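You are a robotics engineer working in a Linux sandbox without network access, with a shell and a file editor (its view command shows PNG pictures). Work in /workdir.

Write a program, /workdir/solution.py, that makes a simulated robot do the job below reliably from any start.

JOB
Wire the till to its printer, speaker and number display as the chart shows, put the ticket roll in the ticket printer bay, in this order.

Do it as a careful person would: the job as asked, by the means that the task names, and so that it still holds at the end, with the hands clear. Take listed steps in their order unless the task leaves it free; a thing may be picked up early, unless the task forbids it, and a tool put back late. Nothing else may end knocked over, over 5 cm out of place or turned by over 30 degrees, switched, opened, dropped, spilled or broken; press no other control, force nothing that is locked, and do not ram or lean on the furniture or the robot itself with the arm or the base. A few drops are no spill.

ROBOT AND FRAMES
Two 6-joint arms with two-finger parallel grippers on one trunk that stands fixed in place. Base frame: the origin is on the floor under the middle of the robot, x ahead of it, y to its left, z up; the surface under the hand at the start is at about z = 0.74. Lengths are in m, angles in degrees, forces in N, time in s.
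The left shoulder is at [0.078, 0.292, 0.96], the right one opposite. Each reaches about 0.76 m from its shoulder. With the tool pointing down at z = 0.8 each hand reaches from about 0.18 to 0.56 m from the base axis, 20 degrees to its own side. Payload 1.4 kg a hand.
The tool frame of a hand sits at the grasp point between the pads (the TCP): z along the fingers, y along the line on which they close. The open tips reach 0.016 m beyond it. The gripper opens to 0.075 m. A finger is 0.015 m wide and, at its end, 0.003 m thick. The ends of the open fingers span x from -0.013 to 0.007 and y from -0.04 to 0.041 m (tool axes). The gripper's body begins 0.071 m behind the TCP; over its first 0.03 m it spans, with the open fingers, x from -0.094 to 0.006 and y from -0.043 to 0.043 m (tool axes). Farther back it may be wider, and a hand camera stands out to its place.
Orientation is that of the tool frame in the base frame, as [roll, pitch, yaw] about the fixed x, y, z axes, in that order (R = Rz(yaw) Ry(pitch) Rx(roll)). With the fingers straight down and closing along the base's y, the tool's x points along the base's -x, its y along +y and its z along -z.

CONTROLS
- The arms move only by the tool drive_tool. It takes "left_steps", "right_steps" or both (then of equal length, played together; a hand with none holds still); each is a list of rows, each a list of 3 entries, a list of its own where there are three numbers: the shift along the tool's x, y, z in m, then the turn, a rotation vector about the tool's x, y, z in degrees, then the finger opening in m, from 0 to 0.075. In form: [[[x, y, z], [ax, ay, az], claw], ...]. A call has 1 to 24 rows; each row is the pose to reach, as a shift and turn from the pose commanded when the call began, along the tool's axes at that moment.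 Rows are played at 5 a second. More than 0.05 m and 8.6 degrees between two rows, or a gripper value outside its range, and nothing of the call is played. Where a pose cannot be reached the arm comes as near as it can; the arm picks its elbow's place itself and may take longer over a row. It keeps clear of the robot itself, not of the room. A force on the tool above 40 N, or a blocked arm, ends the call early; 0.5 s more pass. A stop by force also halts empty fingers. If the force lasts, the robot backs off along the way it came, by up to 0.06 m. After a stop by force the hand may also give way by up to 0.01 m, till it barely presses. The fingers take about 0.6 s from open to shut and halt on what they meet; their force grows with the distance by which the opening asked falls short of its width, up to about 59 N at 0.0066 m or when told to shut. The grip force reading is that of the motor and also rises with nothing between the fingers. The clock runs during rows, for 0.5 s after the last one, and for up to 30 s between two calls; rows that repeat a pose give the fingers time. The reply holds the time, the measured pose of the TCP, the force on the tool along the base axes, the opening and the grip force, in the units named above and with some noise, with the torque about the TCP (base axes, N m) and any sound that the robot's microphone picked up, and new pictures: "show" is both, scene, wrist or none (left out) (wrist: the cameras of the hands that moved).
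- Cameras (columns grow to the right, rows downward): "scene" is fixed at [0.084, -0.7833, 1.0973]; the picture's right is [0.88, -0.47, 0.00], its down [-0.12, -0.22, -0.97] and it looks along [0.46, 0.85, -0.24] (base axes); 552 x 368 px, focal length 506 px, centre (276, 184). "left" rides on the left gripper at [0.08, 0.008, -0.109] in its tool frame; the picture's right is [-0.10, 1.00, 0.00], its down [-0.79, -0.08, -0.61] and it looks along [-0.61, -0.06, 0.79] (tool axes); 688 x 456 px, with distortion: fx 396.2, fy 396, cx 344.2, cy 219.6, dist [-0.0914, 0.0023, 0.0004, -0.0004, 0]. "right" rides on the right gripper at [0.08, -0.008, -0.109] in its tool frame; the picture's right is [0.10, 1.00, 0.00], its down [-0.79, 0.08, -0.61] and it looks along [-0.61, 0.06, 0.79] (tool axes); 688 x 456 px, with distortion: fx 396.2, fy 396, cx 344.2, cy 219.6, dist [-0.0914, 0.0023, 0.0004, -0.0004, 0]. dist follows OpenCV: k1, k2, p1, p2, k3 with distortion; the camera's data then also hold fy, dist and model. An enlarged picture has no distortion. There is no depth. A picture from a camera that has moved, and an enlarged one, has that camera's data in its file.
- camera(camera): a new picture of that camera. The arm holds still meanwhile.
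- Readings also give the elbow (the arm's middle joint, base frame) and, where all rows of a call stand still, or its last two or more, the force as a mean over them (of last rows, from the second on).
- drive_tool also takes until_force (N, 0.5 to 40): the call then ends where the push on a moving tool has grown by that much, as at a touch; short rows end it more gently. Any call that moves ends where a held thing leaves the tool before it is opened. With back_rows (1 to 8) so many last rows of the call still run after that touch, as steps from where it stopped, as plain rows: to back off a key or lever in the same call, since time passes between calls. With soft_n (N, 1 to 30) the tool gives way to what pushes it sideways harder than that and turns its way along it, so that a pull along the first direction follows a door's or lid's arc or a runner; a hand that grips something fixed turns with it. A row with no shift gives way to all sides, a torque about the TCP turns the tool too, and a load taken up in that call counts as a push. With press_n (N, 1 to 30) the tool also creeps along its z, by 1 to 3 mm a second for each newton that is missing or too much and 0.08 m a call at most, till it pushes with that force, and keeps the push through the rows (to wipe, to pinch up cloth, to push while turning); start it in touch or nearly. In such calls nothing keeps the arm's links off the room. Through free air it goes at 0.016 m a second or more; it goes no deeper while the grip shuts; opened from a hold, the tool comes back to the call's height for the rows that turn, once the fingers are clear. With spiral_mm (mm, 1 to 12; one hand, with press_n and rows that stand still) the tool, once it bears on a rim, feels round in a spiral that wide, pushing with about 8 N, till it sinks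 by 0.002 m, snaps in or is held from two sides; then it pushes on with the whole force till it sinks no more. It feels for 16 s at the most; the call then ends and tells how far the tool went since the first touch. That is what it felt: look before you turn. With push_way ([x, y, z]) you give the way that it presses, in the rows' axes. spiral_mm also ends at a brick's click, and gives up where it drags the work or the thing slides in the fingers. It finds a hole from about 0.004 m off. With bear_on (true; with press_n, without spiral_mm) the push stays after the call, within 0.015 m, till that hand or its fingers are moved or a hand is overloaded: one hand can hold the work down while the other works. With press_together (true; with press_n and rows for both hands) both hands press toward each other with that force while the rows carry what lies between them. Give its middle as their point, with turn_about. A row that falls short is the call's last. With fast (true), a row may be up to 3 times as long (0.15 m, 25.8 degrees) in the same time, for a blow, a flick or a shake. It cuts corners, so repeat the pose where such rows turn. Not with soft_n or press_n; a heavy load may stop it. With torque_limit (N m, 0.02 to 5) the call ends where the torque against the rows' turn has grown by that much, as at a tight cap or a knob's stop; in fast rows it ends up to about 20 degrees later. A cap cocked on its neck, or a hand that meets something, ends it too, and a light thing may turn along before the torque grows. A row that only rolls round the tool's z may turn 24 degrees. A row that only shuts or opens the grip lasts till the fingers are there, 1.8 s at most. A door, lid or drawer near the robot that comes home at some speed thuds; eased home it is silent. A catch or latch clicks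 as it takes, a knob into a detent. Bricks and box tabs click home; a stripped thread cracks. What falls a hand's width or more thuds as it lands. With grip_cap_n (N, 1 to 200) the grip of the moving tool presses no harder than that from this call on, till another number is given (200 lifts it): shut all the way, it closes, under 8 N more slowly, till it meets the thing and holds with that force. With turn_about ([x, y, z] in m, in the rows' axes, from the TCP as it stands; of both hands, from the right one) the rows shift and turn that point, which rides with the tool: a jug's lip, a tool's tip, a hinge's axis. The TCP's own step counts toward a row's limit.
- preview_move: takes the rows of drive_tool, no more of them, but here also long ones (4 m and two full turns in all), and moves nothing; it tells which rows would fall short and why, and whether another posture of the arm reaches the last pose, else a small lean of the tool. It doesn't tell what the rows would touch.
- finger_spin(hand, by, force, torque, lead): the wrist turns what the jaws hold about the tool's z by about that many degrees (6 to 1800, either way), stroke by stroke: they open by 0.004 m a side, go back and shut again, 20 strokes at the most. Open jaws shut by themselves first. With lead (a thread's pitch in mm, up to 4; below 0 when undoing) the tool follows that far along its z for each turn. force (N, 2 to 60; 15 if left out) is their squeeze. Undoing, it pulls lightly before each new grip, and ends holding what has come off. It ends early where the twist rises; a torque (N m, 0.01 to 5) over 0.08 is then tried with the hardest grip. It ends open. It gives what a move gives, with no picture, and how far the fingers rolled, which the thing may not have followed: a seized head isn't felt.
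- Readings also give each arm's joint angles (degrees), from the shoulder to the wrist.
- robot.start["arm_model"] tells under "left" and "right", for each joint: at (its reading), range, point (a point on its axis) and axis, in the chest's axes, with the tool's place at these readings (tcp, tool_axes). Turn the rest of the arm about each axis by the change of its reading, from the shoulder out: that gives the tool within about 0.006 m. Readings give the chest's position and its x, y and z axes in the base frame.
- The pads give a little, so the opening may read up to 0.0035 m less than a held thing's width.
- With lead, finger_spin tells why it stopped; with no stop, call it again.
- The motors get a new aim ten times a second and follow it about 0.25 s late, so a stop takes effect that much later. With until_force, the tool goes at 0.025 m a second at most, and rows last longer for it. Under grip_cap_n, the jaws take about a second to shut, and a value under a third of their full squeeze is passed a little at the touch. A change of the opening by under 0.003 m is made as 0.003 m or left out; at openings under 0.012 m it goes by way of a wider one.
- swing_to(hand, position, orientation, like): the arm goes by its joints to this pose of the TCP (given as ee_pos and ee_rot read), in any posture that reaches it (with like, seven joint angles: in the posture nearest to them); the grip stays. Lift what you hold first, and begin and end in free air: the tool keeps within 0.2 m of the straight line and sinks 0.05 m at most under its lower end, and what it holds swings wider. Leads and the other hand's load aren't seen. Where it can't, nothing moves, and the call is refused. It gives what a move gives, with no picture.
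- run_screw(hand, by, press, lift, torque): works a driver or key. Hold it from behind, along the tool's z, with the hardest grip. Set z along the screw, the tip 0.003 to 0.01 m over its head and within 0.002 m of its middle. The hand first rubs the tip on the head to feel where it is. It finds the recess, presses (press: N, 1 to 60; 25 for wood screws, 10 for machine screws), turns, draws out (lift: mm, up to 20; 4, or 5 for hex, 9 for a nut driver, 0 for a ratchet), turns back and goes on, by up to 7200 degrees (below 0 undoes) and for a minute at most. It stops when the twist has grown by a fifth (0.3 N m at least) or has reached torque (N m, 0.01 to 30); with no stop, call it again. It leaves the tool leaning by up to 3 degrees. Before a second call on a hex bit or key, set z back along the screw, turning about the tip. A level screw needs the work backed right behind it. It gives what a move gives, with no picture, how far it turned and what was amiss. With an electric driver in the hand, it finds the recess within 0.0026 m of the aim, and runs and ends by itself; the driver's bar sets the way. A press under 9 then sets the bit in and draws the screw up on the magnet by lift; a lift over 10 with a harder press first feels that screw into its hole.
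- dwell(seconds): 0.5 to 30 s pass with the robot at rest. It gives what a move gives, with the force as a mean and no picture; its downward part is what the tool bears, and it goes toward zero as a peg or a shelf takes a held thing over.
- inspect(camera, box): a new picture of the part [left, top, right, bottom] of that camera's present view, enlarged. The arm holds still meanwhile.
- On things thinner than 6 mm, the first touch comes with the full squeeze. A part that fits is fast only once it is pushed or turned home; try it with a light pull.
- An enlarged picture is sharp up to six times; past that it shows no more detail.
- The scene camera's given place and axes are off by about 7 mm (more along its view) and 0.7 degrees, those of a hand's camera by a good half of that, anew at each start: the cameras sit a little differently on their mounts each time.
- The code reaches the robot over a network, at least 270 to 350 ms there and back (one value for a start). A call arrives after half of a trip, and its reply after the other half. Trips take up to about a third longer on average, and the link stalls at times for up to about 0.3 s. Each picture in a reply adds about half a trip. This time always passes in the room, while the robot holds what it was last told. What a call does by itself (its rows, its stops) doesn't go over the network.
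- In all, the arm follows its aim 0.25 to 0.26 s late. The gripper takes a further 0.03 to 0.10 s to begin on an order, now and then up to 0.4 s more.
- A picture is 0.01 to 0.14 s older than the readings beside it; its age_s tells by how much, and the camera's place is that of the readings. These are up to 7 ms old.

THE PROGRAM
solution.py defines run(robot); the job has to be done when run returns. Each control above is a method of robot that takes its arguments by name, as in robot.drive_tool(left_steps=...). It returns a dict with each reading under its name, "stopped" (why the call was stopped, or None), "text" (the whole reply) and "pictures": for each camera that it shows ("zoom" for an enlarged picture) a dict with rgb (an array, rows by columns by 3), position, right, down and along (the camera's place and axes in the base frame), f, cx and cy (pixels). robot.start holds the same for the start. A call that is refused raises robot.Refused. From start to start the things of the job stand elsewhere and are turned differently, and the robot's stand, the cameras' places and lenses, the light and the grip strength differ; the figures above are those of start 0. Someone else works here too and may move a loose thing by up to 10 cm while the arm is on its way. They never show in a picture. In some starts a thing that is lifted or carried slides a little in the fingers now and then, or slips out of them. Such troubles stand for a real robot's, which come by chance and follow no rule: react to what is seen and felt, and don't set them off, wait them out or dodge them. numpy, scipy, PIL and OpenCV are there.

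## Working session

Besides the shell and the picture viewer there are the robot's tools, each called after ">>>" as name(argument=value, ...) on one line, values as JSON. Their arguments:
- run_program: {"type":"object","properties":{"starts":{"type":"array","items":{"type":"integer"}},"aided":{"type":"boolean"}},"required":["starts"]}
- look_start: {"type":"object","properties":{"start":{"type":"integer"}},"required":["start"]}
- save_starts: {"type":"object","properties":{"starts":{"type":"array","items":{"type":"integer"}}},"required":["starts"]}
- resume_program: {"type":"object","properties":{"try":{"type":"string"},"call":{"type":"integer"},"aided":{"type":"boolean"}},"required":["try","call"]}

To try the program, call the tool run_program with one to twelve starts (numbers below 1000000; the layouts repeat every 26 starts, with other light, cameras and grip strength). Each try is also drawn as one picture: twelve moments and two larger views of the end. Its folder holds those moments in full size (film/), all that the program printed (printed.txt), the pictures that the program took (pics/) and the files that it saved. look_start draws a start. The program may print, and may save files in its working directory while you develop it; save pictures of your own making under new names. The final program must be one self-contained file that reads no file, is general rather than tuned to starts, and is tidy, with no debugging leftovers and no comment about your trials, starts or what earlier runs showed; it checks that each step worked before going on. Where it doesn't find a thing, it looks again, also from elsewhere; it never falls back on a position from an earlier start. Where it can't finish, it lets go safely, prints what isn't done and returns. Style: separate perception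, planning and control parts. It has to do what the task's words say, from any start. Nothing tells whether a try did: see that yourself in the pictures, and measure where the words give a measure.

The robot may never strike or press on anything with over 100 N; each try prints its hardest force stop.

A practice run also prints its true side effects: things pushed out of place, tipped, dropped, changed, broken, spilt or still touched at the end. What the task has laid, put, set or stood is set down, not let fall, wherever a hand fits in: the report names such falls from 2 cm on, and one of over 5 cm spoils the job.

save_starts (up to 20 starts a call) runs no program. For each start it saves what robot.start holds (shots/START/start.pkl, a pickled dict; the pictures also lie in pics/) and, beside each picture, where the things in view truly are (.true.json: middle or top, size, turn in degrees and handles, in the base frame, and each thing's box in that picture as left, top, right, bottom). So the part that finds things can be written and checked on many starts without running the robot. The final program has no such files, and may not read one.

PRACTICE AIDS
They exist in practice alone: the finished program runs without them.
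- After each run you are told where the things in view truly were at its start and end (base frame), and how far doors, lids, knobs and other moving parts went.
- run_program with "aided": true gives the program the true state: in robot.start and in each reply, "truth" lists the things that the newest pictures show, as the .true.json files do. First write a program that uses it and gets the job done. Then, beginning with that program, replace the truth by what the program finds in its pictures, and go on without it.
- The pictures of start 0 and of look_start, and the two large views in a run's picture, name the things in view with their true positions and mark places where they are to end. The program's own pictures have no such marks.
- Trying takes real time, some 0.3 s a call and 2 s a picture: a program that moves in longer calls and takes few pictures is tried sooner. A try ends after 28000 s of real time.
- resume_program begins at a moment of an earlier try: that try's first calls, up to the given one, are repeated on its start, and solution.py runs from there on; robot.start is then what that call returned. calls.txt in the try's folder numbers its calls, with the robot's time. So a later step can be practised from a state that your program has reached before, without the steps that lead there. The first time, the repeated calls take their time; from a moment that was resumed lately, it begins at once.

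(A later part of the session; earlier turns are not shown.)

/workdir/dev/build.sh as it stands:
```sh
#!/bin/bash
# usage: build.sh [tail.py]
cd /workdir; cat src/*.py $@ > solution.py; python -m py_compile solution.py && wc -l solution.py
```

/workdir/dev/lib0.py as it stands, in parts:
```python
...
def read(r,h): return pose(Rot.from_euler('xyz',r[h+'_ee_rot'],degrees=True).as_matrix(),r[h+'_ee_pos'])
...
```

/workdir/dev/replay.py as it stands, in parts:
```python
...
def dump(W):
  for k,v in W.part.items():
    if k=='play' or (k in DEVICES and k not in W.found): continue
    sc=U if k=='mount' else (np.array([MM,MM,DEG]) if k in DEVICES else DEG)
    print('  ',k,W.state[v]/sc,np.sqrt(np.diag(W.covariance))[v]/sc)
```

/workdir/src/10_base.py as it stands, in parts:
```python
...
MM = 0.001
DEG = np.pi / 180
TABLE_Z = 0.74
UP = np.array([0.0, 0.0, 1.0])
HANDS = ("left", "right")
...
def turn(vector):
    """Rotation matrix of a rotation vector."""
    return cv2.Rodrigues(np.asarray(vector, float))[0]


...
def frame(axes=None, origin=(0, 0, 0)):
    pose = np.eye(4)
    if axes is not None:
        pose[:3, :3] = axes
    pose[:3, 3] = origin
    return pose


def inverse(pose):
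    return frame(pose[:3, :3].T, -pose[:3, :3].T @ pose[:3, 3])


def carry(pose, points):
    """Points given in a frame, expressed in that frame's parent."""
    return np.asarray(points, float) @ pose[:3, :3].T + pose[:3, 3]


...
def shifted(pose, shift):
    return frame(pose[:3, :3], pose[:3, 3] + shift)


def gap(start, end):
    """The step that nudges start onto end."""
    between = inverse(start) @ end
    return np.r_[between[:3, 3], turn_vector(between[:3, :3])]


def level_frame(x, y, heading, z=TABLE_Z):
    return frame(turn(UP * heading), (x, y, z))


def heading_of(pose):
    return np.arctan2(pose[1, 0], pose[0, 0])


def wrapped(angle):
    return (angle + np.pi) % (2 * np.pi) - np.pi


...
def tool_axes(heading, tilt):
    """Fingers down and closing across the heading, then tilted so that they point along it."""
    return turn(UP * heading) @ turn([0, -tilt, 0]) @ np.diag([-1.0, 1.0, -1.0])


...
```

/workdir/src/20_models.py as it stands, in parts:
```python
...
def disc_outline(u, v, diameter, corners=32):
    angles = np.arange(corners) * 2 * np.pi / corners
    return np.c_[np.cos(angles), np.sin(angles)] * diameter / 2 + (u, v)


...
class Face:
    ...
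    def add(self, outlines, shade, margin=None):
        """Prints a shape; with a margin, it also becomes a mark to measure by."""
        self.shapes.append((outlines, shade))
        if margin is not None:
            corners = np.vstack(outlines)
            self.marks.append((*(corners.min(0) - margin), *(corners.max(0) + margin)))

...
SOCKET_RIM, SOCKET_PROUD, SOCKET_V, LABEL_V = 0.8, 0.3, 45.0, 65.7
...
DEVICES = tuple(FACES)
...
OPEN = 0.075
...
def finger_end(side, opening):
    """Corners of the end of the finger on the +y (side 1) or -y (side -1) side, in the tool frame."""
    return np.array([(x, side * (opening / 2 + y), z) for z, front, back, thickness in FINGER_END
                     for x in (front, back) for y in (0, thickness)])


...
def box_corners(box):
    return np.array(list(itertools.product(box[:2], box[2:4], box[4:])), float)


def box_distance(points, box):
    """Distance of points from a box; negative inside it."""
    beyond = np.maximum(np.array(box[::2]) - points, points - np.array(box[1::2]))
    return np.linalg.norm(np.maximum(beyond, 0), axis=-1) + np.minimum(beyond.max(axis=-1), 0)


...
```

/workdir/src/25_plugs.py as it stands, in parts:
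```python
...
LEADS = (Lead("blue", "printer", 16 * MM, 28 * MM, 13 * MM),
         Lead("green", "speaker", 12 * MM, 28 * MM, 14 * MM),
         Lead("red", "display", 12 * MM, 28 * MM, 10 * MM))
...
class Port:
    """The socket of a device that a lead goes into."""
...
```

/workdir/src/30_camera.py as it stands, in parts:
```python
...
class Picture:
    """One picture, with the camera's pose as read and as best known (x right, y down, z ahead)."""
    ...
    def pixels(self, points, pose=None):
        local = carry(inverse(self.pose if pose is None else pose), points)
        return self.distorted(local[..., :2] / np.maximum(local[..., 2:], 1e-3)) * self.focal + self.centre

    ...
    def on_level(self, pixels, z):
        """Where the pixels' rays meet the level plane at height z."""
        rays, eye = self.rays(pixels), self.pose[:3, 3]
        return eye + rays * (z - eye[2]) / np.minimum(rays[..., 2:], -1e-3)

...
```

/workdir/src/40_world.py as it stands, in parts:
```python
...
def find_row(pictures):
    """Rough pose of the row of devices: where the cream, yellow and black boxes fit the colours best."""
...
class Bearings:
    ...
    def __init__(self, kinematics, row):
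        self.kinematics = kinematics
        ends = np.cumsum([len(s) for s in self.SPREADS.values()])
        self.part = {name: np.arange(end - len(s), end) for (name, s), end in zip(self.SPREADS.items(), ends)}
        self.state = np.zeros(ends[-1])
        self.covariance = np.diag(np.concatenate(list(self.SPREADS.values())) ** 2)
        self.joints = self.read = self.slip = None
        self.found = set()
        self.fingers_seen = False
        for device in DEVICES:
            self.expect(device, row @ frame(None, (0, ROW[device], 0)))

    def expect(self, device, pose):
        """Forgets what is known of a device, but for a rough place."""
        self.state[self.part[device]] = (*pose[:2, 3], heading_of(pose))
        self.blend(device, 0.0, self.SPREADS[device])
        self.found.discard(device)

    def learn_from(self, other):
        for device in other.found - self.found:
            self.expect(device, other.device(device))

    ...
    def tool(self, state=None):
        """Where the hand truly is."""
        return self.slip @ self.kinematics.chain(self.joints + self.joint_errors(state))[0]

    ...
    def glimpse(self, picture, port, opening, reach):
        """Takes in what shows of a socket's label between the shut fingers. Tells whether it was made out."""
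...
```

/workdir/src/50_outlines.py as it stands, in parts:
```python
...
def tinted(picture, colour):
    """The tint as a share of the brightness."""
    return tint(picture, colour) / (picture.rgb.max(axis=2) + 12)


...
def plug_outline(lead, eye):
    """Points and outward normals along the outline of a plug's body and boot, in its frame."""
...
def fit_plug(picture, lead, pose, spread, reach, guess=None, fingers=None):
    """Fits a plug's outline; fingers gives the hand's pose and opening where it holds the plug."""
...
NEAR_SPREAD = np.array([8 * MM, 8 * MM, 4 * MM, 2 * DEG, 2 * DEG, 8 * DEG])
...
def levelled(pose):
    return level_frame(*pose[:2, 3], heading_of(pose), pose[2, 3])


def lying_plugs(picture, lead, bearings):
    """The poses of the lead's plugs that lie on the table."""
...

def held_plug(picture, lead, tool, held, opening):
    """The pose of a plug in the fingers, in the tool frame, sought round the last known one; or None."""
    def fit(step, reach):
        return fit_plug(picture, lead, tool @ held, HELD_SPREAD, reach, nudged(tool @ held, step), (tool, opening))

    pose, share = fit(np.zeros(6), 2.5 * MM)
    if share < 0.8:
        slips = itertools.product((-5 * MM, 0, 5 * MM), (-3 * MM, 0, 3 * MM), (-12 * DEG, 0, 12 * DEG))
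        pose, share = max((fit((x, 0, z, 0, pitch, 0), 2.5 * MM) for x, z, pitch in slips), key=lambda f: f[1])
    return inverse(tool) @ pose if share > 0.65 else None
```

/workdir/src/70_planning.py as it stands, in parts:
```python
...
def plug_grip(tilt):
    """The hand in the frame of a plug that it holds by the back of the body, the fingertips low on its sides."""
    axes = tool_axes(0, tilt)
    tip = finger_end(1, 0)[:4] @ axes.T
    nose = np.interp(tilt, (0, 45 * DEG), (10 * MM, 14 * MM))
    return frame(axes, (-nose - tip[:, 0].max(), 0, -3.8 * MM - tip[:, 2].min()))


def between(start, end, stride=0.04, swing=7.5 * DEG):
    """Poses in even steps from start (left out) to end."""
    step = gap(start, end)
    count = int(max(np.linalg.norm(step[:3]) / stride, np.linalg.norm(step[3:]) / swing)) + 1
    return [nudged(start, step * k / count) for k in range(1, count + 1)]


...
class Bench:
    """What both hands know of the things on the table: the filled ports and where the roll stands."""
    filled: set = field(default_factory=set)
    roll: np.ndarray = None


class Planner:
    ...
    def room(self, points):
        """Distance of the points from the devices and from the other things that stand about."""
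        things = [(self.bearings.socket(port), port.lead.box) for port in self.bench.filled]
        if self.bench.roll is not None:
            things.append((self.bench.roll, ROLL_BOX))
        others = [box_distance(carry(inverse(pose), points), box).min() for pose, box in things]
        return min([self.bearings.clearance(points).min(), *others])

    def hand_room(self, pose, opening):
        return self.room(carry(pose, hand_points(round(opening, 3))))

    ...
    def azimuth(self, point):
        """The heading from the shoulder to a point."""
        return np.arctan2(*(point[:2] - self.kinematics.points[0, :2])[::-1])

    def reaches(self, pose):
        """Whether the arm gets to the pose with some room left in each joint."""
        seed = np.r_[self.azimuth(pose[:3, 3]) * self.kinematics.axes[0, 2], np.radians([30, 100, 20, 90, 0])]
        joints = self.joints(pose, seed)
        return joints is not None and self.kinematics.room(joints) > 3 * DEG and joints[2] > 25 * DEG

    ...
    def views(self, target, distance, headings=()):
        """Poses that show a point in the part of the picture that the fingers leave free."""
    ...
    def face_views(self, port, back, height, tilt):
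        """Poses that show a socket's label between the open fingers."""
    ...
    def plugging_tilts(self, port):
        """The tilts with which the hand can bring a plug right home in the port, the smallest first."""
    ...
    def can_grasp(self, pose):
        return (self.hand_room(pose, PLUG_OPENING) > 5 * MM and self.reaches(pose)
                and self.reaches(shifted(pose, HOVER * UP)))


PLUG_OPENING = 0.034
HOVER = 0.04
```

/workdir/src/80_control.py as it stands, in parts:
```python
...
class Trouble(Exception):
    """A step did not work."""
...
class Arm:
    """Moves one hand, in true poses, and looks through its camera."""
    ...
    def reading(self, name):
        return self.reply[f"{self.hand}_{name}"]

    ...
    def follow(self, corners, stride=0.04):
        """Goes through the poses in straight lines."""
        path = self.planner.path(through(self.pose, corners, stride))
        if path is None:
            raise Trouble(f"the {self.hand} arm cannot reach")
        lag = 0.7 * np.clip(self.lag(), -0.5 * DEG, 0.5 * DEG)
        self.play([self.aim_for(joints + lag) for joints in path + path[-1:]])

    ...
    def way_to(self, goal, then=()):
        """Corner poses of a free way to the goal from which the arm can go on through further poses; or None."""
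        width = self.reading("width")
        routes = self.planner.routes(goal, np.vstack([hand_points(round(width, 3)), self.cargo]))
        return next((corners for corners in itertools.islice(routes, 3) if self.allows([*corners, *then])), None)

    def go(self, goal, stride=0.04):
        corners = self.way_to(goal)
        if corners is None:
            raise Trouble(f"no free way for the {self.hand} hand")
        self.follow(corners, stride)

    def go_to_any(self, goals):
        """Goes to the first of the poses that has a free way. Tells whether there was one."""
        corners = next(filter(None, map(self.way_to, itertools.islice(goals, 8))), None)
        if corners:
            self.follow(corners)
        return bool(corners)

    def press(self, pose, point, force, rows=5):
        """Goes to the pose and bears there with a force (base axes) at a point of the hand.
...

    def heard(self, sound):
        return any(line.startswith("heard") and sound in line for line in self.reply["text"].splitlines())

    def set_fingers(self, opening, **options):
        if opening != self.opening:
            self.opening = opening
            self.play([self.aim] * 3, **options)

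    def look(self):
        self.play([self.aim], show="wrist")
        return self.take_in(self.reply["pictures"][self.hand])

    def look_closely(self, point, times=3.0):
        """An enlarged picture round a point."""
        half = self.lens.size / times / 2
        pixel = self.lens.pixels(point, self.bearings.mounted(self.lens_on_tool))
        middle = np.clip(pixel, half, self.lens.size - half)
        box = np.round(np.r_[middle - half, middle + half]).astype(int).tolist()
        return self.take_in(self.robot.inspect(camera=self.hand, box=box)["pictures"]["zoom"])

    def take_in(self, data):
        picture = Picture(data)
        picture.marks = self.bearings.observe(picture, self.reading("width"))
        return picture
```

```bash
cd /workdir; python - <<'EOF'
import re
p='src/70_planning.py'; s=open(p).read()
s=s.replace('''def between(start, end''','''def turned_round(grip, lead):
    """The same grip, taken from the plug's other end."""
    return frame(turn(UP * np.pi), 2 * lead.middle) @ grip


def between(start, end''')
s=s.replace('''    """What both hands know of the things on the table: the filled ports and where the roll stands."""
    filled: set = field(default_factory=set)
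''','''    """What both hands know of the table: the filled ports, points on the lying leads, and the roll's pose."""
    filled: set = field(default_factory=set)
    clutter: dict = field(default_factory=dict)
''')
s=s.replace('''                and self.reaches(shifted(pose, HOVER * UP)))

''','''                and self.reaches(shifted(pose, HOVER * UP)))

    def staging_spots(self, port):
        """Poses in which to lay a plug down before its port: straight ahead and clear of other leads first."""
        socket = self.bearings.socket(port)
        socket[2, 3] = TABLE_Z + port.lead.height / 2
        others = np.vstack([np.full((1, 3), 9.0), *(p for lead, p in self.bench.clutter.items() if lead != port.lead)])
        spots = []
        for back, side, swing in itertools.product((0.07, 0.1, 0.13, 0.17), (0, 0.03, -0.03, 0.06, -0.06),
                                                   (0, 30, -30, 70, -70)):
            spot = socket @ frame(turn(UP * swing * DEG), (-back, side, 0))
            free = box_distance(carry(inverse(spot), others), port.lead.box).min()
            spots.append((back + abs(side) + abs(swing) / 200 - 12 * min(free, 0.02), spot))
        return [spot for _, spot in sorted(spots, key=lambda entry: entry[0])]

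    def parking(self):
        """A pose high up beside the shoulder, out of the other arm's way."""
        shoulder = self.kinematics.points[0]
        heading = np.sign(shoulder[1]) * 25 * DEG
        return frame(tool_axes(heading, 0), carry(level_frame(*shoulder[:2], heading), (0.26, 0, 0.28)))

''')
open(p,'w').write(s)

p='src/50_outlines.py'; s=open(p).read()
s=s.replace('''def held_plug(''','''def lead_points(picture, lead):
    """Points on the table that show the lead's colour."""
    rows, columns = np.nonzero(cv2.GaussianBlur(tinted(picture, lead.colour), (0, 0), 0.8)[::2, ::2] > 0.2)
    return picture.on_level(2 * np.c_[columns, rows], TABLE_Z + 3 * MM)


def held_plug(''')
open(p,'w').write(s)

p='src/80_control.py'; s=open(p).read()
s=s.replace('''    def heard(self''','''    def park(self):
        goal = self.planner.parking()
        if np.linalg.norm(goal[:3, 3] - self.pose[:3, 3]) > 0.04:
            self.go(goal)

    def heard(self''')
s=s.replace('''    def take_in(self''','''    def look_at(self, target, distance, headings=()):
        """A picture of a place on the table, or None if the hand cannot get a view of it."""
        if not self.go_to_any(self.planner.views(target, distance, headings)):
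            return None
        self.set_fingers(OPEN)
        return self.look()

    def study(self, port):
        """Measures where a port's device stands, from close by."""
        device, stations = port.device, [(0.14, 0.1, 10 * DEG), (0.1, 0.07, 35 * DEG)]
        self.set_fingers(OPEN)
        for station in stations[device in self.bearings.studied:] + stations * 2:
            if not self.go_to_any(self.planner.face_views(port, *station)):
                continue
            if sum(mark[0] == device for mark in self.look().marks) < 5:
                self.bearings.expect(device, self.bearings.device(device))
            elif station == stations[-1]:
                self.bearings.studied.add(device)
                return
        raise Trouble(f"the {self.hand} hand cannot make out the {device}")

    def take_in(self''')
open(p,'w').write(s)
p='src/40_world.py'; s=open(p).read()
s=s.replace("        self.found = set()\n","        self.found, self.studied = set(), set()\n")
s=s.replace("        self.found.discard(device)\n","        self.found.discard(device)\n        self.studied.discard(device)\n")
open(p,'w').write(s)
EOF
cat > src/84_plugging.py <<'EOF'


class Plugging:
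    """One hand's work on the plug for one port."""

    def __init__(self, arm, port):
        self.arm, self.port, self.lead = arm, port, port.lead
        self.planner, self.bearings = arm.planner, arm.bearings
        self.held = None

    @property
    def socket(self):
        return self.bearings.socket(self.port)

    def holding(self):
        return self.arm.opening == 0 and -4 * MM < self.arm.reading("width") - self.lead.width < 1.5 * MM

    def look_over(self, plug):
        """The plug's pose as seen from close by, where it lies or has been moved to."""
        middle = carry(plug, self.lead.middle)
        for distance, headings in ((0.2, [heading_of(plug)]), (0.28, [])):
            picture = self.arm.look_at(middle, distance, headings)
            plugs = survey(picture, self.lead, self.planner) if picture else []
            plugs = [p for p in plugs if np.linalg.norm(p[:3, 3] - plug[:3, 3]) < 0.06]
            if plugs:
                return min(plugs, key=lambda p: np.linalg.norm(p[:3, 3] - plug[:3, 3]))
        raise Trouble(f"the {self.lead.colour} plug is not where it was")

    def gets_to(self, pose):
        return self.planner.can_grasp(pose) and self.arm.way_to(shifted(pose, HOVER * UP), then=[pose]) is not None

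    def plugging_grip(self, plug):
        """A grip that both takes the plug as it lies and brings it home, or None."""
        grips = map(plug_grip, itertools.islice(self.planner.plugging_tilts(self.port), 2))
        return next((grip for grip in grips if self.gets_to(plug @ grip)), None)

    def pick(self, plug, grip):
        """Closes in on the plug by sight, grips it and lifts it."""
        arm = self.arm
        arm.go(shifted(plug @ grip, HOVER * UP))
        arm.set_fingers(PLUG_OPENING)
        for lift in (0.014, 0.0, 0.0, 0.0, None):
            plug, share = fit_plug(arm.look(), self.lead, plug, NEAR_SPREAD, 4 * MM)
            if share < 0.5:
                raise Trouble(f"the {self.lead.colour} plug is not between the fingers")
            plug = levelled(plug)
            if lift is None or np.linalg.norm(gap(arm.pose, plug @ grip)[:3]) < 1.5 * MM:
                break
            arm.follow([shifted(plug @ grip, lift * UP)], 0.02)
        self.held = inverse(arm.pose) @ plug
        self.held[1, 3] = 0
        arm.set_fingers(0.0)
        if not self.holding():
            raise Trouble(f"the fingers did not close on the {self.lead.colour} plug alone")
        arm.cargo = carry(self.held, box_corners(self.lead.box))
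        arm.follow([shifted(arm.pose, HOVER * UP)], 0.015)

    def release(self):
        self.arm.set_fingers(self.lead.width + 0.014)
        self.held, self.arm.cargo = None, np.zeros((0, 3))

    def lay_down(self):
        """Lays the held plug down before its port and gives its pose."""
        for spot in self.planner.staging_spots(self.port):
            pose = spot @ inverse(self.held)
            if self.gets_to(pose):
                self.arm.go(shifted(pose, HOVER * UP), 0.025)
                lowest = carry(pose, np.vstack([self.arm.cargo, finger_end(1, self.lead.width)]))[:, 2].min()
                self.arm.follow([shifted(pose, UP * (TABLE_Z + 1 * MM - lowest))], 0.015)
                self.release()
                self.arm.follow([shifted(self.arm.pose, HOVER * UP)], 0.02)
                return spot
        raise Trouble(f"there is no place to lay the {self.lead.colour} plug")

    def relay(self, plug):
        """Moves a plug that lies badly to a better place, and gives that place."""
        grips = [plug_grip(tilt * DEG) for tilt in (15, 0, 30, -15, 45)]
        spots = self.planner.staging_spots(self.port)
        for grip in grips + [turned_round(grip, self.lead) for grip in grips]:
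            if self.gets_to(plug @ grip) and any(self.planner.can_grasp(spot @ grip) for spot in spots):
                self.pick(plug, grip)
                return self.lay_down()
        raise Trouble(f"the {self.arm.hand} hand cannot take the {self.lead.colour} plug")

    def hand_at(self, depth, aside=(0, 0)):
        """The hand's pose with the plug's point so deep in the socket."""
        return self.socket @ frame(None, (depth - self.lead.tip, *aside)) @ inverse(self.held)

    def offset(self):
        """Where the plug's point is in the socket's frame."""
        return carry(inverse(self.socket) @ self.arm.pose @ self.held, self.lead.point)

    def sight(self, wide):
        """Looks at the plug in the fingers and at the socket's label behind it."""
        arm, width = self.arm, self.arm.reading("width")
        if not self.holding():
            raise Trouble(f"the {self.lead.colour} plug has left the fingers")
        if wide:
            self.bearings.glimpse(arm.look(), self.port, width, 7)
        picture = arm.look_closely(carry(arm.pose @ self.held, (0, 0, 0.01)))
        self.bearings.glimpse(picture, self.port, width, 3)
        held = held_plug(picture, self.lead, arm.pose, self.held, width)
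        if held is None:
            raise Trouble(f"the {self.lead.colour} plug has slid in the fingers")
        self.held = held
        if self.planner.hand_room(self.hand_at(self.lead.tip), width) < 4 * MM:
            raise Trouble(f"the {self.lead.colour} plug is held too short to go home")

    def line_up(self, aside):
        for _ in range(4):
            self.arm.follow([self.hand_at(-3 * MM, aside)], 0.01)
            self.sight(wide=False)
            if np.linalg.norm(self.offset()[1:] - aside) < 0.6 * MM:
                return

    def push(self, depth, force, aside=(0, 0)):
        self.arm.press(self.hand_at(depth, aside), carry(self.held, self.lead.point), force * self.socket[:3, 0])
        return self.arm.heard("snap")

    def enter(self):
        """Finds the socket's mouth with a light push."""
        ring = [(0, 0), (0, 0), *disc_outline(0, 0, 2.4, 6)[[1, 4, 2, 5, 0, 3]], *disc_outline(0, 0, 4.4, 8)]
        for aside in np.array(ring) * MM:
            self.line_up(aside)
            for depth, force in ((1, 0), (3, 3), (6, 5)):
                self.push(depth * MM, force, aside)
            if self.offset()[0] > 4.5 * MM:
                return
            self.push(-3 * MM, 0, aside)
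        raise Trouble(f"the {self.lead.colour} plug does not find its socket")

    def push_home(self):
        """Pushes harder and harder till the plug snaps in, then tries it with a light pull."""
        for force in range(9, 31, 3):
            if self.push(min(force * MM, self.lead.tip), force):
                break
        self.push(self.lead.tip, 0)
        self.push(self.lead.tip, -3)
        depth = self.offset()[0]
        self.push(self.lead.tip, 0)
        if depth < self.lead.tip - 3 * MM:
            raise Trouble(f"the {self.lead.colour} plug does not hold")

    def insert(self):
        self.arm.go(self.hand_at(-0.025), 0.025)
        self.sight(wide=True)
        self.arm.follow([self.hand_at(-8 * MM)], 0.01)
        self.sight(wide=True)
        self.enter()
        self.push_home()
        self.release()
        self.planner.bench.filled.add(self.port)
        self.arm.follow([shifted(self.arm.pose, 0.03 * UP - 0.02 * self.socket[:3, 0])], 0.02)

    def plug_in(self, plug):
        for _ in range(4):
            plug = self.look_over(plug)
            grip = self.plugging_grip(plug)
            if grip is not None:
                self.pick(plug, grip)
                return self.insert()
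            plug = self.relay(plug)
        raise Trouble(f"the {self.lead.colour} plug cannot be brought to lie well")

    def let_go(self):
        """After trouble: lays down what is held, opens the fingers and lifts the hand."""
        arm = self.arm
        if self.held is not None and arm.reading("width") > 6 * MM and arm.pose[2, 3] > TABLE_Z + 0.03:
            if np.linalg.norm(self.offset()) < 0.025:
                self.push(-0.015, 0)
            self.lay_down()
        else:
            self.release()
            arm.follow([shifted(arm.pose, HOVER * UP)], 0.02)
EOF
cat > src/90_job.py <<'EOF'


# ======================================================================================
# The job
# ======================================================================================

def survey(picture, lead, planner):
    """The lead's loose plugs in a picture. Also notes where all the leads lie."""
    planner.bench.clutter = {each: lead_points(picture, each) for each in LEADS}
    plugged = [picture.pixels(carry(planner.bearings.socket(port), lead.middle))
               for port in planner.bench.filled if port.lead == lead]
    return [plug for plug in lying_plugs(picture, lead, planner.bearings)
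            if all(np.linalg.norm(picture.pixels(carry(plug, lead.middle)) - pixel) > 12 for pixel in plugged)]


class Job:
    def __init__(self, robot):
        row, _ = find_row([Picture(data) for data in robot.start["pictures"].values()])
        self.bench = Bench()
        self.arms = [Arm(robot, hand, row, self.bench) for hand in HANDS]

    def use(self, arm):
        """Readies an arm for work: it learns what the other has seen, and the other makes room."""
        for other in self.arms:
            if other is not arm:
                arm.bearings.learn_from(other.bearings)
                other.park()
        return arm

    def arms_for(self, port):
        """The arms that can plug into a port, the one that faces it best first."""
        def skew(arm):
            socket = arm.bearings.socket(port)
            return abs(wrapped(heading_of(socket) - arm.planner.azimuth(socket[:3, 3])))

        arms = sorted(self.arms, key=skew)
        return [arm for arm in arms if any(arm.planner.plugging_tilts(port))] or arms

    def find_plugs(self, ports):
        """As many loose plugs of a lead as it has open ports, or those that can be found."""
        lead, plugs = ports[0].lead, []
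        places = ((0.14, 0), (0.24, 0), (0.06, 0), (0.14, 0.15), (0.14, -0.15), (0.32, 0.1), (0.32, -0.1))
        for (back, side), port in itertools.product(places, ports):
            arm = self.use(self.arms_for(port)[0])
            picture = arm.look_at(carry(arm.bearings.socket(port), (-back, side, -SOCKET_V * MM)), 0.33)
            for plug in survey(picture, lead, arm.planner) if picture else []:
                plugs = [p for p in plugs if np.linalg.norm(p[:3, 3] - plug[:3, 3]) > 0.04] + [plug]
            if len(plugs) >= len(ports):
                break
        if not plugs:
            raise Trouble(f"no loose {lead.colour} plug is to be seen")
        return plugs

    def pair_up(self, ports, plugs):
        """The port to fill next and its plug, such that the lead is neither crossed nor dragged."""
        def distance(port, plug):
            return np.linalg.norm(self.arms[0].bearings.socket(port)[:3, 3] - plug[:3, 3])

        if min(len(ports), len(plugs)) < 2:
            return min(itertools.product(ports, plugs), key=lambda pair: distance(*pair))
        plugs = min(itertools.permutations(plugs, 2), key=lambda two: np.hypot(*map(distance, ports, two)))
        first = int(distance(ports[1], plugs[0]) < distance(ports[0], plugs[1]))
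        return ports[first], plugs[first]

    def wire(self, lead):
        """Plugs in both ends of a lead. Tells whether both are home."""
        failures = 0
        while failures < 8:
            ports = [Port(device, lead) for device in ("till", lead.device)]
            ports = [port for port in ports if port not in self.bench.filled]
            if not ports:
                return True
            work = None
            try:
                port, plug = self.pair_up(ports, self.find_plugs(ports))
                arms = self.arms_for(port)
                work = Plugging(self.use(arms[failures // 3 % len(arms)]), port)
                work.arm.study(port)
                work.plug_in(plug)
                print(f"Plugged {port}.")
            except Trouble as trouble:
                print(f"Trying again, as {trouble}.")
                failures += 1
                if work:
                    work.let_go()
        return False


def run(robot):
    job = Job(robot)
    for lead in LEADS:
        job.wire(lead)
    for arm in job.arms:
        arm.park()
EOF
cat > dev/logger.py <<'EOF'

import pickle,os,time,traceback
np.set_printoptions(suppress=True,linewidth=200,precision=1)
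U=np.array([MM]*3+[DEG]*3)
_dbg=open('debug.txt','w');_R=[None];_print=print
def dbg(*a):
    _print(f'[{len(_R[0].log)-1 if _R[0] else 0}]',*a,file=_dbg,flush=True)
def print(*a):
    _print(f'[{len(_R[0].log)-1}]',*a);dbg('>>>',*a)
class Logged:
    def __init__(s,robot):
        s.robot=robot;s.start=robot.start;s.Refused=robot.Refused;s.log=[robot.start];_R[0]=s;s.truth=robot.start.get('truth')
    def __getattr__(s,name):
        f=getattr(s.robot,name)
        def call(**kw):
            r=f(**kw);q=dict(r);q['call']=(name,kw)
            q['pictures']={c:dict(d,rgb=cv2.imencode('.jpg',d['rgb'],[1,97,cv2.IMWRITE_JPEG_SAMPLING_FACTOR,cv2.IMWRITE_JPEG_SAMPLING_FACTOR_444])[1]) for c,d in (r.get('pictures') or {}).items()}
            s.log.append(q)
            if r.get('pictures'): s.truth=r.get('truth')
            t=[l for l in r['text'].split('\n') if l.startswith('heard')]
            if t or r.get('stopped'): dbg('   !',t,r.get('stopped'))
            return r
        return call
    def save(s): pickle.dump(s.log,open('log.pkl','wb'))
def bgr(P): return np.ascontiguousarray(P.rgb[...,::-1].astype(np.uint8))
def dots(im,px,col=(0,255,255),r=1):
    for p in px:
        if np.abs(p).max()<5000: cv2.circle(im,(int(round(p[0]*16)),int(round(p[1]*16))),int(r*16),col,-1,cv2.LINE_AA,4)
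def draw_plug(im,P,lead,pose,col=(0,255,255),r=1):
    pts,_=plug_outline(lead,carry(inverse(pose),P.pose[:3,3]))
    dots(im,P.pixels(carry(pose,pts)),col,r)
    dots(im,P.pixels(carry(pose,[[lead.tip,0,0]])),(255,0,255),2*r)
_last=[None,None]
def snap(P,lead=None,poses=(),pts=None,r=1):
    if _last[0] is not P: _last[:]=[P,bgr(P)];P.no=len(_R[0].log)-1
    im=_last[1]
    dots(im,[m[2] for m in getattr(P,'marks',[])],(0,255,0),1.5)
    for pose in poses: draw_plug(im,P,lead,pose,r=r)
    if pts is not None: dots(im,P.pixels(pts),r=r)
    cv2.imwrite(f'v{P.no:04d}.jpg',im,[1,88])
def hook(owner,name):
    def deco(g):
        d=globals() if owner is None else None
        f=d[name] if d else getattr(owner,name)
        def w(*a,**k): return g(f,*a,**k)
        if d: d[name]=w
        else: setattr(owner,name,w)
    return deco
def xyh(p): return '(%.0f,%.0f,%.1f,h%.0f)'%(*p[:3,3]*1000,heading_of(p)/DEG)
def true_plug(lead,near):
    T=[t for t in (_R[0].truth or []) if t['name']==lead.colour+' plug']
    if not T: return ''
    t=min(T,key=lambda t:np.linalg.norm(t['centre']-near));return f"true {t['centre']} {t['yaw']} {t['tilt']}"
@hook(Arm,'take_in')
def _(f,s,data):
    t=time.process_time();P=f(s,data);snap(P)
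    dbg(f'  pic {s.hand[0]}',{d:sum(m[0]==d for m in P.marks) for d in DEVICES if any(m[0]==d for m in P.marks)},'%.1fs'%(time.process_time()-t));return P
@hook(None,'lying_plugs')
def _(f,P,lead,B):
    r=f(P,lead,B);snap(P,lead,r,r=0.6);dbg('  lying',lead.colour,[xyh(p) for p in r]);return r
@hook(None,'fit_plug')
def _(f,P,lead,pose,spread,*a,**k):
    r=f(P,lead,pose,spread,*a,**k)
    if spread is NEAR_SPREAD: snap(P,lead,[r[0]]);dbg('  near',xyh(r[0]),'%.2f'%r[1],true_plug(lead,r[0][:3,3]))
    P.share=r[1];return r
@hook(None,'held_plug')
def _(f,P,lead,tool,held,w):
    r=f(P,lead,tool,held,w);snap(P,lead,[tool@(held if r is None else r)])
    dbg('  held',None if r is None else gap(held,r)/U,'%.2f'%P.share);return r
@hook(Bearings,'glimpse')
def _(f,s,P,*a):
    r=f(s,P,*a);snap(P)
    if not r: dbg('  glimpse failed')
    return r
@hook(Plugging,'sight')
def _(f,s,wide):
    f(s,wide);dbg(' SIGHT',gap(s.socket,s.arm.pose@s.held@frame(None,s.lead.point))/U,true_plug(s.lead,s.arm.pose[:3,3]))
@hook(Plugging,'push')
def _(f,s,depth,force,aside=(0,0),**k):
    try: return f(s,depth,force,aside,**k)
    finally: dbg(' PUSH %.0f %.0fN'%(depth/MM,force),np.array(aside)/MM,'->',gap(s.socket,s.arm.pose@s.held@frame(None,s.lead.point))/U,'f',np.array(s.arm.reply.get(s.arm.hand+'_mean force',s.arm.reading('force'))))
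@hook(Plugging,'pick')
def _(f,s,plug,grip):
    dbg('PICK',s.arm.hand,s.port,xyh(plug),'tilt %.0f'%(np.arcsin(grip[0,2])/DEG))
    try: f(s,plug,grip)
    finally:
        if s.held is not None: dbg(' picked w',s.arm.reading('width'),gap(inverse(grip),s.held)/U)
@hook(Plugging,'relay')
def _(f,s,plug):
    dbg('RELAY');r=f(s,plug);dbg(' laid',xyh(r));return r
@hook(Arm,'study')
def _(f,s,port):
    dbg('STUDY',s.hand,port);f(s,port);B=s.bearings
    dbg(' device',xyh(B.device(port.device)),'off',B.state[B.part['offset']]/DEG,'mount',B.state[B.part['mount']]/U)
@hook(None,'run')
def _(f,robot):
    robot=Logged(robot);t=time.time()
    try: f(robot)
    except Exception: dbg(traceback.format_exc());raise
    finally: robot.save();print('real time %.0f cpu %.0f'%(time.time()-t,time.process_time()))
EOF
dev/build.sh dev/logger.py; df -h /workdir | tail -1
```

```text
1631 solution.py
/dev/vda        252G  2.2G   80G   3% /
```

>>> run_program(starts=[0], aided=true)

```text
start 0: the program ran to its end; ended at 792 s after 553 calls; force stops 0; side effects: none; picture: runs/012_start0/film.png
truly, at the start (base frame, m): blue lead middle [0.355, 0.242, 0.743]; blue plug middle [0.43, 0.139, 0.746], turned -102.0 degrees; blue plug middle [0.465, 0.305, 0.746], turned -102.0 degrees; green lead middle [0.318, -0.036, 0.744]; green plug middle [0.416, -0.01, 0.746], turned -115.0 degrees; green plug middle [0.361, -0.127, 0.746], turned -114.0 degrees; red lead middle [0.335, -0.114, 0.743]; red plug middle [0.448, 0.067, 0.746], turned -86.0 degrees; red plug middle [0.48, -0.275, 0.746], turned -87.0 degrees; ticket roll middle [0.442, 0.464, 0.773], turned -27.0 degrees; roll holder middle [0.442, 0.464, 0.745], turned -27.0 degrees
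truly, at the end (base frame, m): blue lead middle [0.397, 0.215, 0.755]; blue plug middle [0.506, 0.144, 0.785], turned -85.0 degrees; blue plug middle [0.475, 0.307, 0.746], turned -86.0 degrees; green lead middle [0.448, -0.114, 0.772]; green plug middle [0.524, -0.045, 0.785], turned -85.0 degrees; green plug middle [0.524, -0.18, 0.785], turned -90.0 degrees; red lead middle [0.412, -0.175, 0.762]; red plug middle [0.515, 0.034, 0.785], turned -85.0 degrees; red plug middle [0.522, -0.315, 0.785], turned -90.0 degrees; ticket roll middle [0.442, 0.464, 0.773], turned -27.0 degrees; ticket printer bay top [0.584, 0.31, 0.82], turned -90.0 degrees; roll holder middle [0.442, 0.464, 0.745], turned -27.0 degrees
[47] Trying again, as the left arm did not get there: stopped in row 7 (left hand): the arm was blocked; the commanded pose is now the measured one.
[83] Trying again, as the blue plug is held too short to go home.
[119] Trying again, as the blue plug is held too short to go home.
[180] Plugged the blue lead into the till.
[213] Trying again, as the blue plug is held too short to go home.
[249] Trying again, as the blue plug is held too short to go home.
[285] Trying again, as the blue plug is held too short to go home.
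[321] Trying again, as the blue plug is held too short to go home.
[357] Trying again, as the blue plug is held too short to go home.
[412] Plugged the green lead into the till.
[458] Plugged the green lead into the speaker.
[505] Plugged the red lead into the till.
[551] Plugged the red lead into the display.
[553] real time 1188 cpu 59
```

```bash
cd /workdir; head -130 runs/012_start0/debug.txt
```

```text
[0]   pic l {} 1.0s
[0]   pic r {} 0.7s
[3]   pic l {} 1.0s
[3]   lying blue ['(450,126,747.0,h-13)', '(485,292,747.5,h-12)']
[3] STUDY left the blue lead into the till
[6]   pic l {'till': 16, 'printer': 6} 1.3s
[9]   pic l {'till': 26, 'printer': 8} 0.4s
[9]  device (519,54,740.0,h6) off [ 0.  -0.1  0.4  1.9  0.2  0.5] mount [-2.5 -0.8  2.1  0.3 -0.1 -0.5]
[12]   pic l {'till': 16} 0.4s
[12]   lying blue ['(435,134,745.7,h-12)']
[13] PICK left the blue lead into the till (435,134,745.7,h-12) tilt 40
[17]   pic l {} 0.3s
[17]   near (435,132,747.0,h-12) 0.98 true [0.43, 0.139, 0.746] -102.0 90
[19]   pic l {} 0.2s
[19]   near (435,133,746.4,h-11) 0.99 true [0.43, 0.139, 0.746] -102.0 90
[21]   pic l {} 0.3s
[21]   near (434,133,746.1,h-11) 0.91 true [0.43, 0.139, 0.746] -102.0 90
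[23]  picked w 0.0147 [ 0.2  0.   0.3 -0.2  0.3  0.4]
[26]   pic l {'till': 24, 'printer': 8} 0.3s
[27]   pic l {'till': 3} 0.3s
[27]   held [ 1.3  0.2 -0.3  0.9  0.1  0. ] 0.89
[27]  SIGHT [-23.9   0.4   1.2   1.    0.1  -0.2] true [0.468, 0.141, 0.786] -85.0 90
[29]   pic l {'till': 21} 0.3s
[30]   pic l {'till': 2} 0.3s
[30]   held [ 0.  -0.1 -0.3 -0.   0.   0.2] 0.93
[30]  SIGHT [-8.3 -1.2 -0.   0.2 -0.1  0.1] true [0.484, 0.14, 0.785] -85.0 90
[32]   pic l {} 0.1s
[32]   held [ 0.5  0.   0.1  0.  -0.2 -0.2] 0.98
[32]  SIGHT [-1.9 -1.  -0.3 -0.3 -0.2  0. ] true [0.489, 0.141, 0.785] -85.0 90
[34]   pic l {'till': 2} 0.3s
[34]   held [-0.1 -0.3  0.2 -0.   0.1  0.1] 0.95
[34]  SIGHT [-4.5  0.4 -1.8 -0.   0.5  0.1] true [0.487, 0.142, 0.784] -85.0 89
[36]   pic l {} 0.1s
[36]   held [-0.1  0.2  0.1  0.1  0.1 -0.1] 0.93
[36]  SIGHT [-3.2  0.7 -0.4  0.2  0.1  0.2] true [0.489, 0.143, 0.785] -84.0 90
[38]   pic l {'till': 2} 0.3s
[38]   held [-0.1 -0.4 -0.  -0.   0.1 -0.2] 0.95
[38]  SIGHT [-2.7 -0.5 -0.2  0.1  0.1 -0.3] true [0.489, 0.142, 0.785] -85.0 90
[39]  PUSH 1 0N [0. 0.] -> [ 0.6 -0.8  0.5 -0.  -0.2 -0. ] f [-2.1  1.1  0.3]
[40]  PUSH 3 3N [0. 0.] -> [ 3.7 -0.7  1.4 -0.1 -0.1 -0. ] f [-6.   1.8  0.9]
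[41]  PUSH 6 5N [0. 0.] -> [ 4.6 -0.5  0.7  0.1  0.2 -0.2] f [-6.3 -1.   2.8]
[42]  PUSH 9 9N [0. 0.] -> [ 5.9  0.1  0.4  0.1  0.7 -0.4] f [-16.4   1.1   4.4]
[43]  PUSH 12 12N [0. 0.] -> [ 7.1  0.5 -0.2  0.6  1.1 -0.5] f [-18.8  -0.3   7.8]
[44]  PUSH 13 15N [0. 0.] -> [ 8.   0.6  0.3  0.5  1.2 -0.5] f [-18.5  -1.8   6.4]
[45]  PUSH 13 18N [0. 0.] -> [ 9.3  0.9  0.7  0.7  1.  -0.6] f [-25.9  -1.2   4.9]
[46]  PUSH 13 21N [0. 0.] -> [ 9.5  1.3  1.4  0.8  0.9 -0.3] f [-22.8  -2.4   4.4]
[47]    ! [] stopped in row 7 (left hand): the arm was blocked; the commanded pose is now the measured one
[47]  PUSH 13 24N [0. 0.] -> [ -6.9   5.  -10.3   2.1   5.1  -1.3] f [-33.8   1.6   5.7]
[47] >>> Trying again, as the left arm did not get there: stopped in row 7 (left hand): the arm was blocked; the commanded pose is now the measured one.
[48]  PUSH -15 0N [0. 0.] -> [ 1.5 -3.2 10.2 -1.  -4.   0.8] f [ 3.2 -1.6 -2.2]
[58]   pic l {} 0.3s
[58]   lying blue ['(456,129,746.3,h3)', '(469,301,746.7,h3)']
[58] STUDY left the blue lead into the till
[61]   pic l {'till': 32, 'printer': 8} 0.4s
[61]  device (519,54,740.0,h6) off [-0.  -0.1  0.5  1.9  0.1  0.4] mount [-2.5 -0.9  2.   0.3 -0.1 -0.5]
[64]   pic l {'till': 33} 0.4s
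[64]   lying blue ['(457,130,746.6,h4)']
[65] PICK left the blue lead into the till (457,130,746.6,h4) tilt 40
[69]   pic l {'till': 33} 0.3s
[69]   near (457,129,746.4,h3) 0.98 true [0.453, 0.13, 0.746] -87.0 90
[71]   pic l {'till': 27} 0.3s
[71]   near (458,129,746.0,h3) 0.99 true [0.453, 0.13, 0.746] -87.0 90
[73]   pic l {'till': 25} 0.3s
[73]   near (458,129,745.9,h4) 0.94 true [0.453, 0.13, 0.746] -87.0 90
[75]   pic l {'till': 25, 'printer': 6} 0.3s
[75]   near (458,129,745.9,h3) 0.91 true [0.453, 0.13, 0.746] -87.0 90
[77]   pic l {'till': 25, 'printer': 5} 0.3s
[77]   near (458,129,745.8,h3) 0.92 true [0.453, 0.13, 0.746] -87.0 90
[79]  picked w 0.0147 [-16.8   0.   -8.1   1.2   3.9  -0.7]
[82]   pic l {'till': 19} 0.2s
[83]   pic l {'till': 3} 0.2s
[83]   held [0.5 0.  0.2 1.  0.3 0.3] 0.50
[83] >>> Trying again, as the blue plug is held too short to go home.
[84]  PUSH -15 0N [0. 0.] -> [ 0.9 -3.1 11.9 -0.9 -4.4  1. ] f [-2.8  0.3  0.5]
[94]   pic l {} 0.3s
[94]   lying blue ['(459,131,746.6,h4)', '(470,301,746.6,h4)']
[94] STUDY left the blue lead into the till
[97]   pic l {'till': 33, 'printer': 8} 0.4s
[97]  device (519,54,740.0,h6) off [0.  0.  0.2 2.1 0.2 0.4] mount [-2.3 -0.8  2.   0.3 -0.1 -0.5]
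[100]   pic l {'till': 33, 'printer': 8} 0.4s
[100]   lying blue ['(461,132,746.0,h5)']
[101] PICK left the blue lead into the till (461,132,746.0,h5) tilt 40
[105]   pic l {'till': 31} 0.3s
[105]   near (461,132,746.3,h5) 0.98 true [0.456, 0.133, 0.746] -85.0 90
[107]   pic l {'till': 28} 0.3s
[107]   near (461,132,746.2,h5) 0.94 true [0.456, 0.133, 0.746] -85.0 90
[109]   pic l {'printer': 6} 0.1s
[109]   near (461,132,745.9,h5) 0.86 true [0.456, 0.133, 0.746] -85.0 90
[111]   pic l {'till': 24, 'printer': 6} 0.2s
[111]   near (461,132,745.8,h5) 0.89 true [0.456, 0.133, 0.746] -85.0 90
[113]   pic l {'till': 23, 'printer': 6} 0.3s
[113]   near (461,132,745.9,h5) 0.88 true [0.456, 0.133, 0.746] -85.0 90
[115]  picked w 0.0149 [-17.6   0.   -7.    1.3   4.   -0.5]
[118]   pic l {'till': 19} 0.2s
[119]   pic l {'till': 2} 0.2s
[119]   held [-0.1  0.3 -0.5  1.4  2.2  1.3] 0.85
[119] >>> Trying again, as the blue plug is held too short to go home.
[120]  PUSH -15 0N [0. 0.] -> [ 0.8 -3.8 11.  -0.9 -4.2  1.1] f [-4.4  1.1  2.1]
[130]   pic l {} 0.3s
[130]   lying blue ['(460,130,746.8,h4)', '(470,302,746.3,h5)']
[132] STUDY right the blue lead into the till
[135]   pic r {'till': 8} 1.2s
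[138]   pic r {'till': 29} 0.5s
[138]  device (519,50,740.0,h5) off [ 0.   0.1  0.3  3.1  1.8 -0.4] mount [ 1.3 -5.2 -2.7  0.1 -0.1  0.5]
[141]   pic r {'till': 29, 'printer': 8} 0.5s
[141]   lying blue ['(465,130,745.4,h4)', '(474,303,745.4,h5)']
[142] PICK right the blue lead into the till (465,130,745.4,h4) tilt 40
[146]   pic r {'till': 28, 'printer': 8} 0.3s
[146]   near (464,130,745.8,h4) 0.98 true [0.457, 0.131, 0.746] -86.0 90
[148]   pic r {'till': 29, 'printer': 8} 0.3s
[148]   near (465,131,745.6,h4) 0.96 true [0.457, 0.131, 0.746] -86.0 90
[150]   pic r {'till': 26, 'printer': 8} 0.4s
[150]   near (466,131,745.5,h4) 0.90 true [0.457, 0.131, 0.746] -86.0 90
[152]   pic r {'till': 26, 'printer': 8} 0.3s
[152]   near (465,130,745.8,h4) 0.85 true [0.457, 0.131, 0.746] -86.0 90
[154]  picked w 0.0147 [ 0.4  0.  -0.8  0.6 -0.3 -0.6]
[157]   pic r {'till': 20, 'printer': 8} 0.3s
[158]   pic r {'till': 3} 0.2s
[158]   held [-0.6  0.2 -0.1 -0.1  0.1  0.5] 1.00
[158]  SIGHT [-24.2   1.    1.7   0.2  -0.3   0.1] true [0.467, 0.141, 0.787] -84.0 90
[160]   pic r {'till': 19, 'printer': 8} 0.3s
[161]   pic r {'till': 2} 0.2s
[161]   held [-0.   0.2 -0.  -0.   0.   0.1] 1.00
[161]  SIGHT [-8.4  0.9  0.3 -0.1 -0.1  0.1] true [0.483, 0.142, 0.786] -84.0 90
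[163]   pic r {} 0.1s
[163]   held [-0.6  0.1  0.3  0.1  0.2  0.1] 1.00
[163]  SIGHT [-3.3  0.3  1.3  0.1  0.2  0.2] true [0.488, 0.142, 0.787] -84.0 90
[165]   pic r {'till': 2} 0.3s
[165]   held [ 0.3 -0.3  0.1  0.  -0.  -0.1] 1.00
[165]  SIGHT [-4.3 -0.3 -1.9 -0.1  0.2  0.2] true [0.488, 0.142, 0.783] -84.0 90
```

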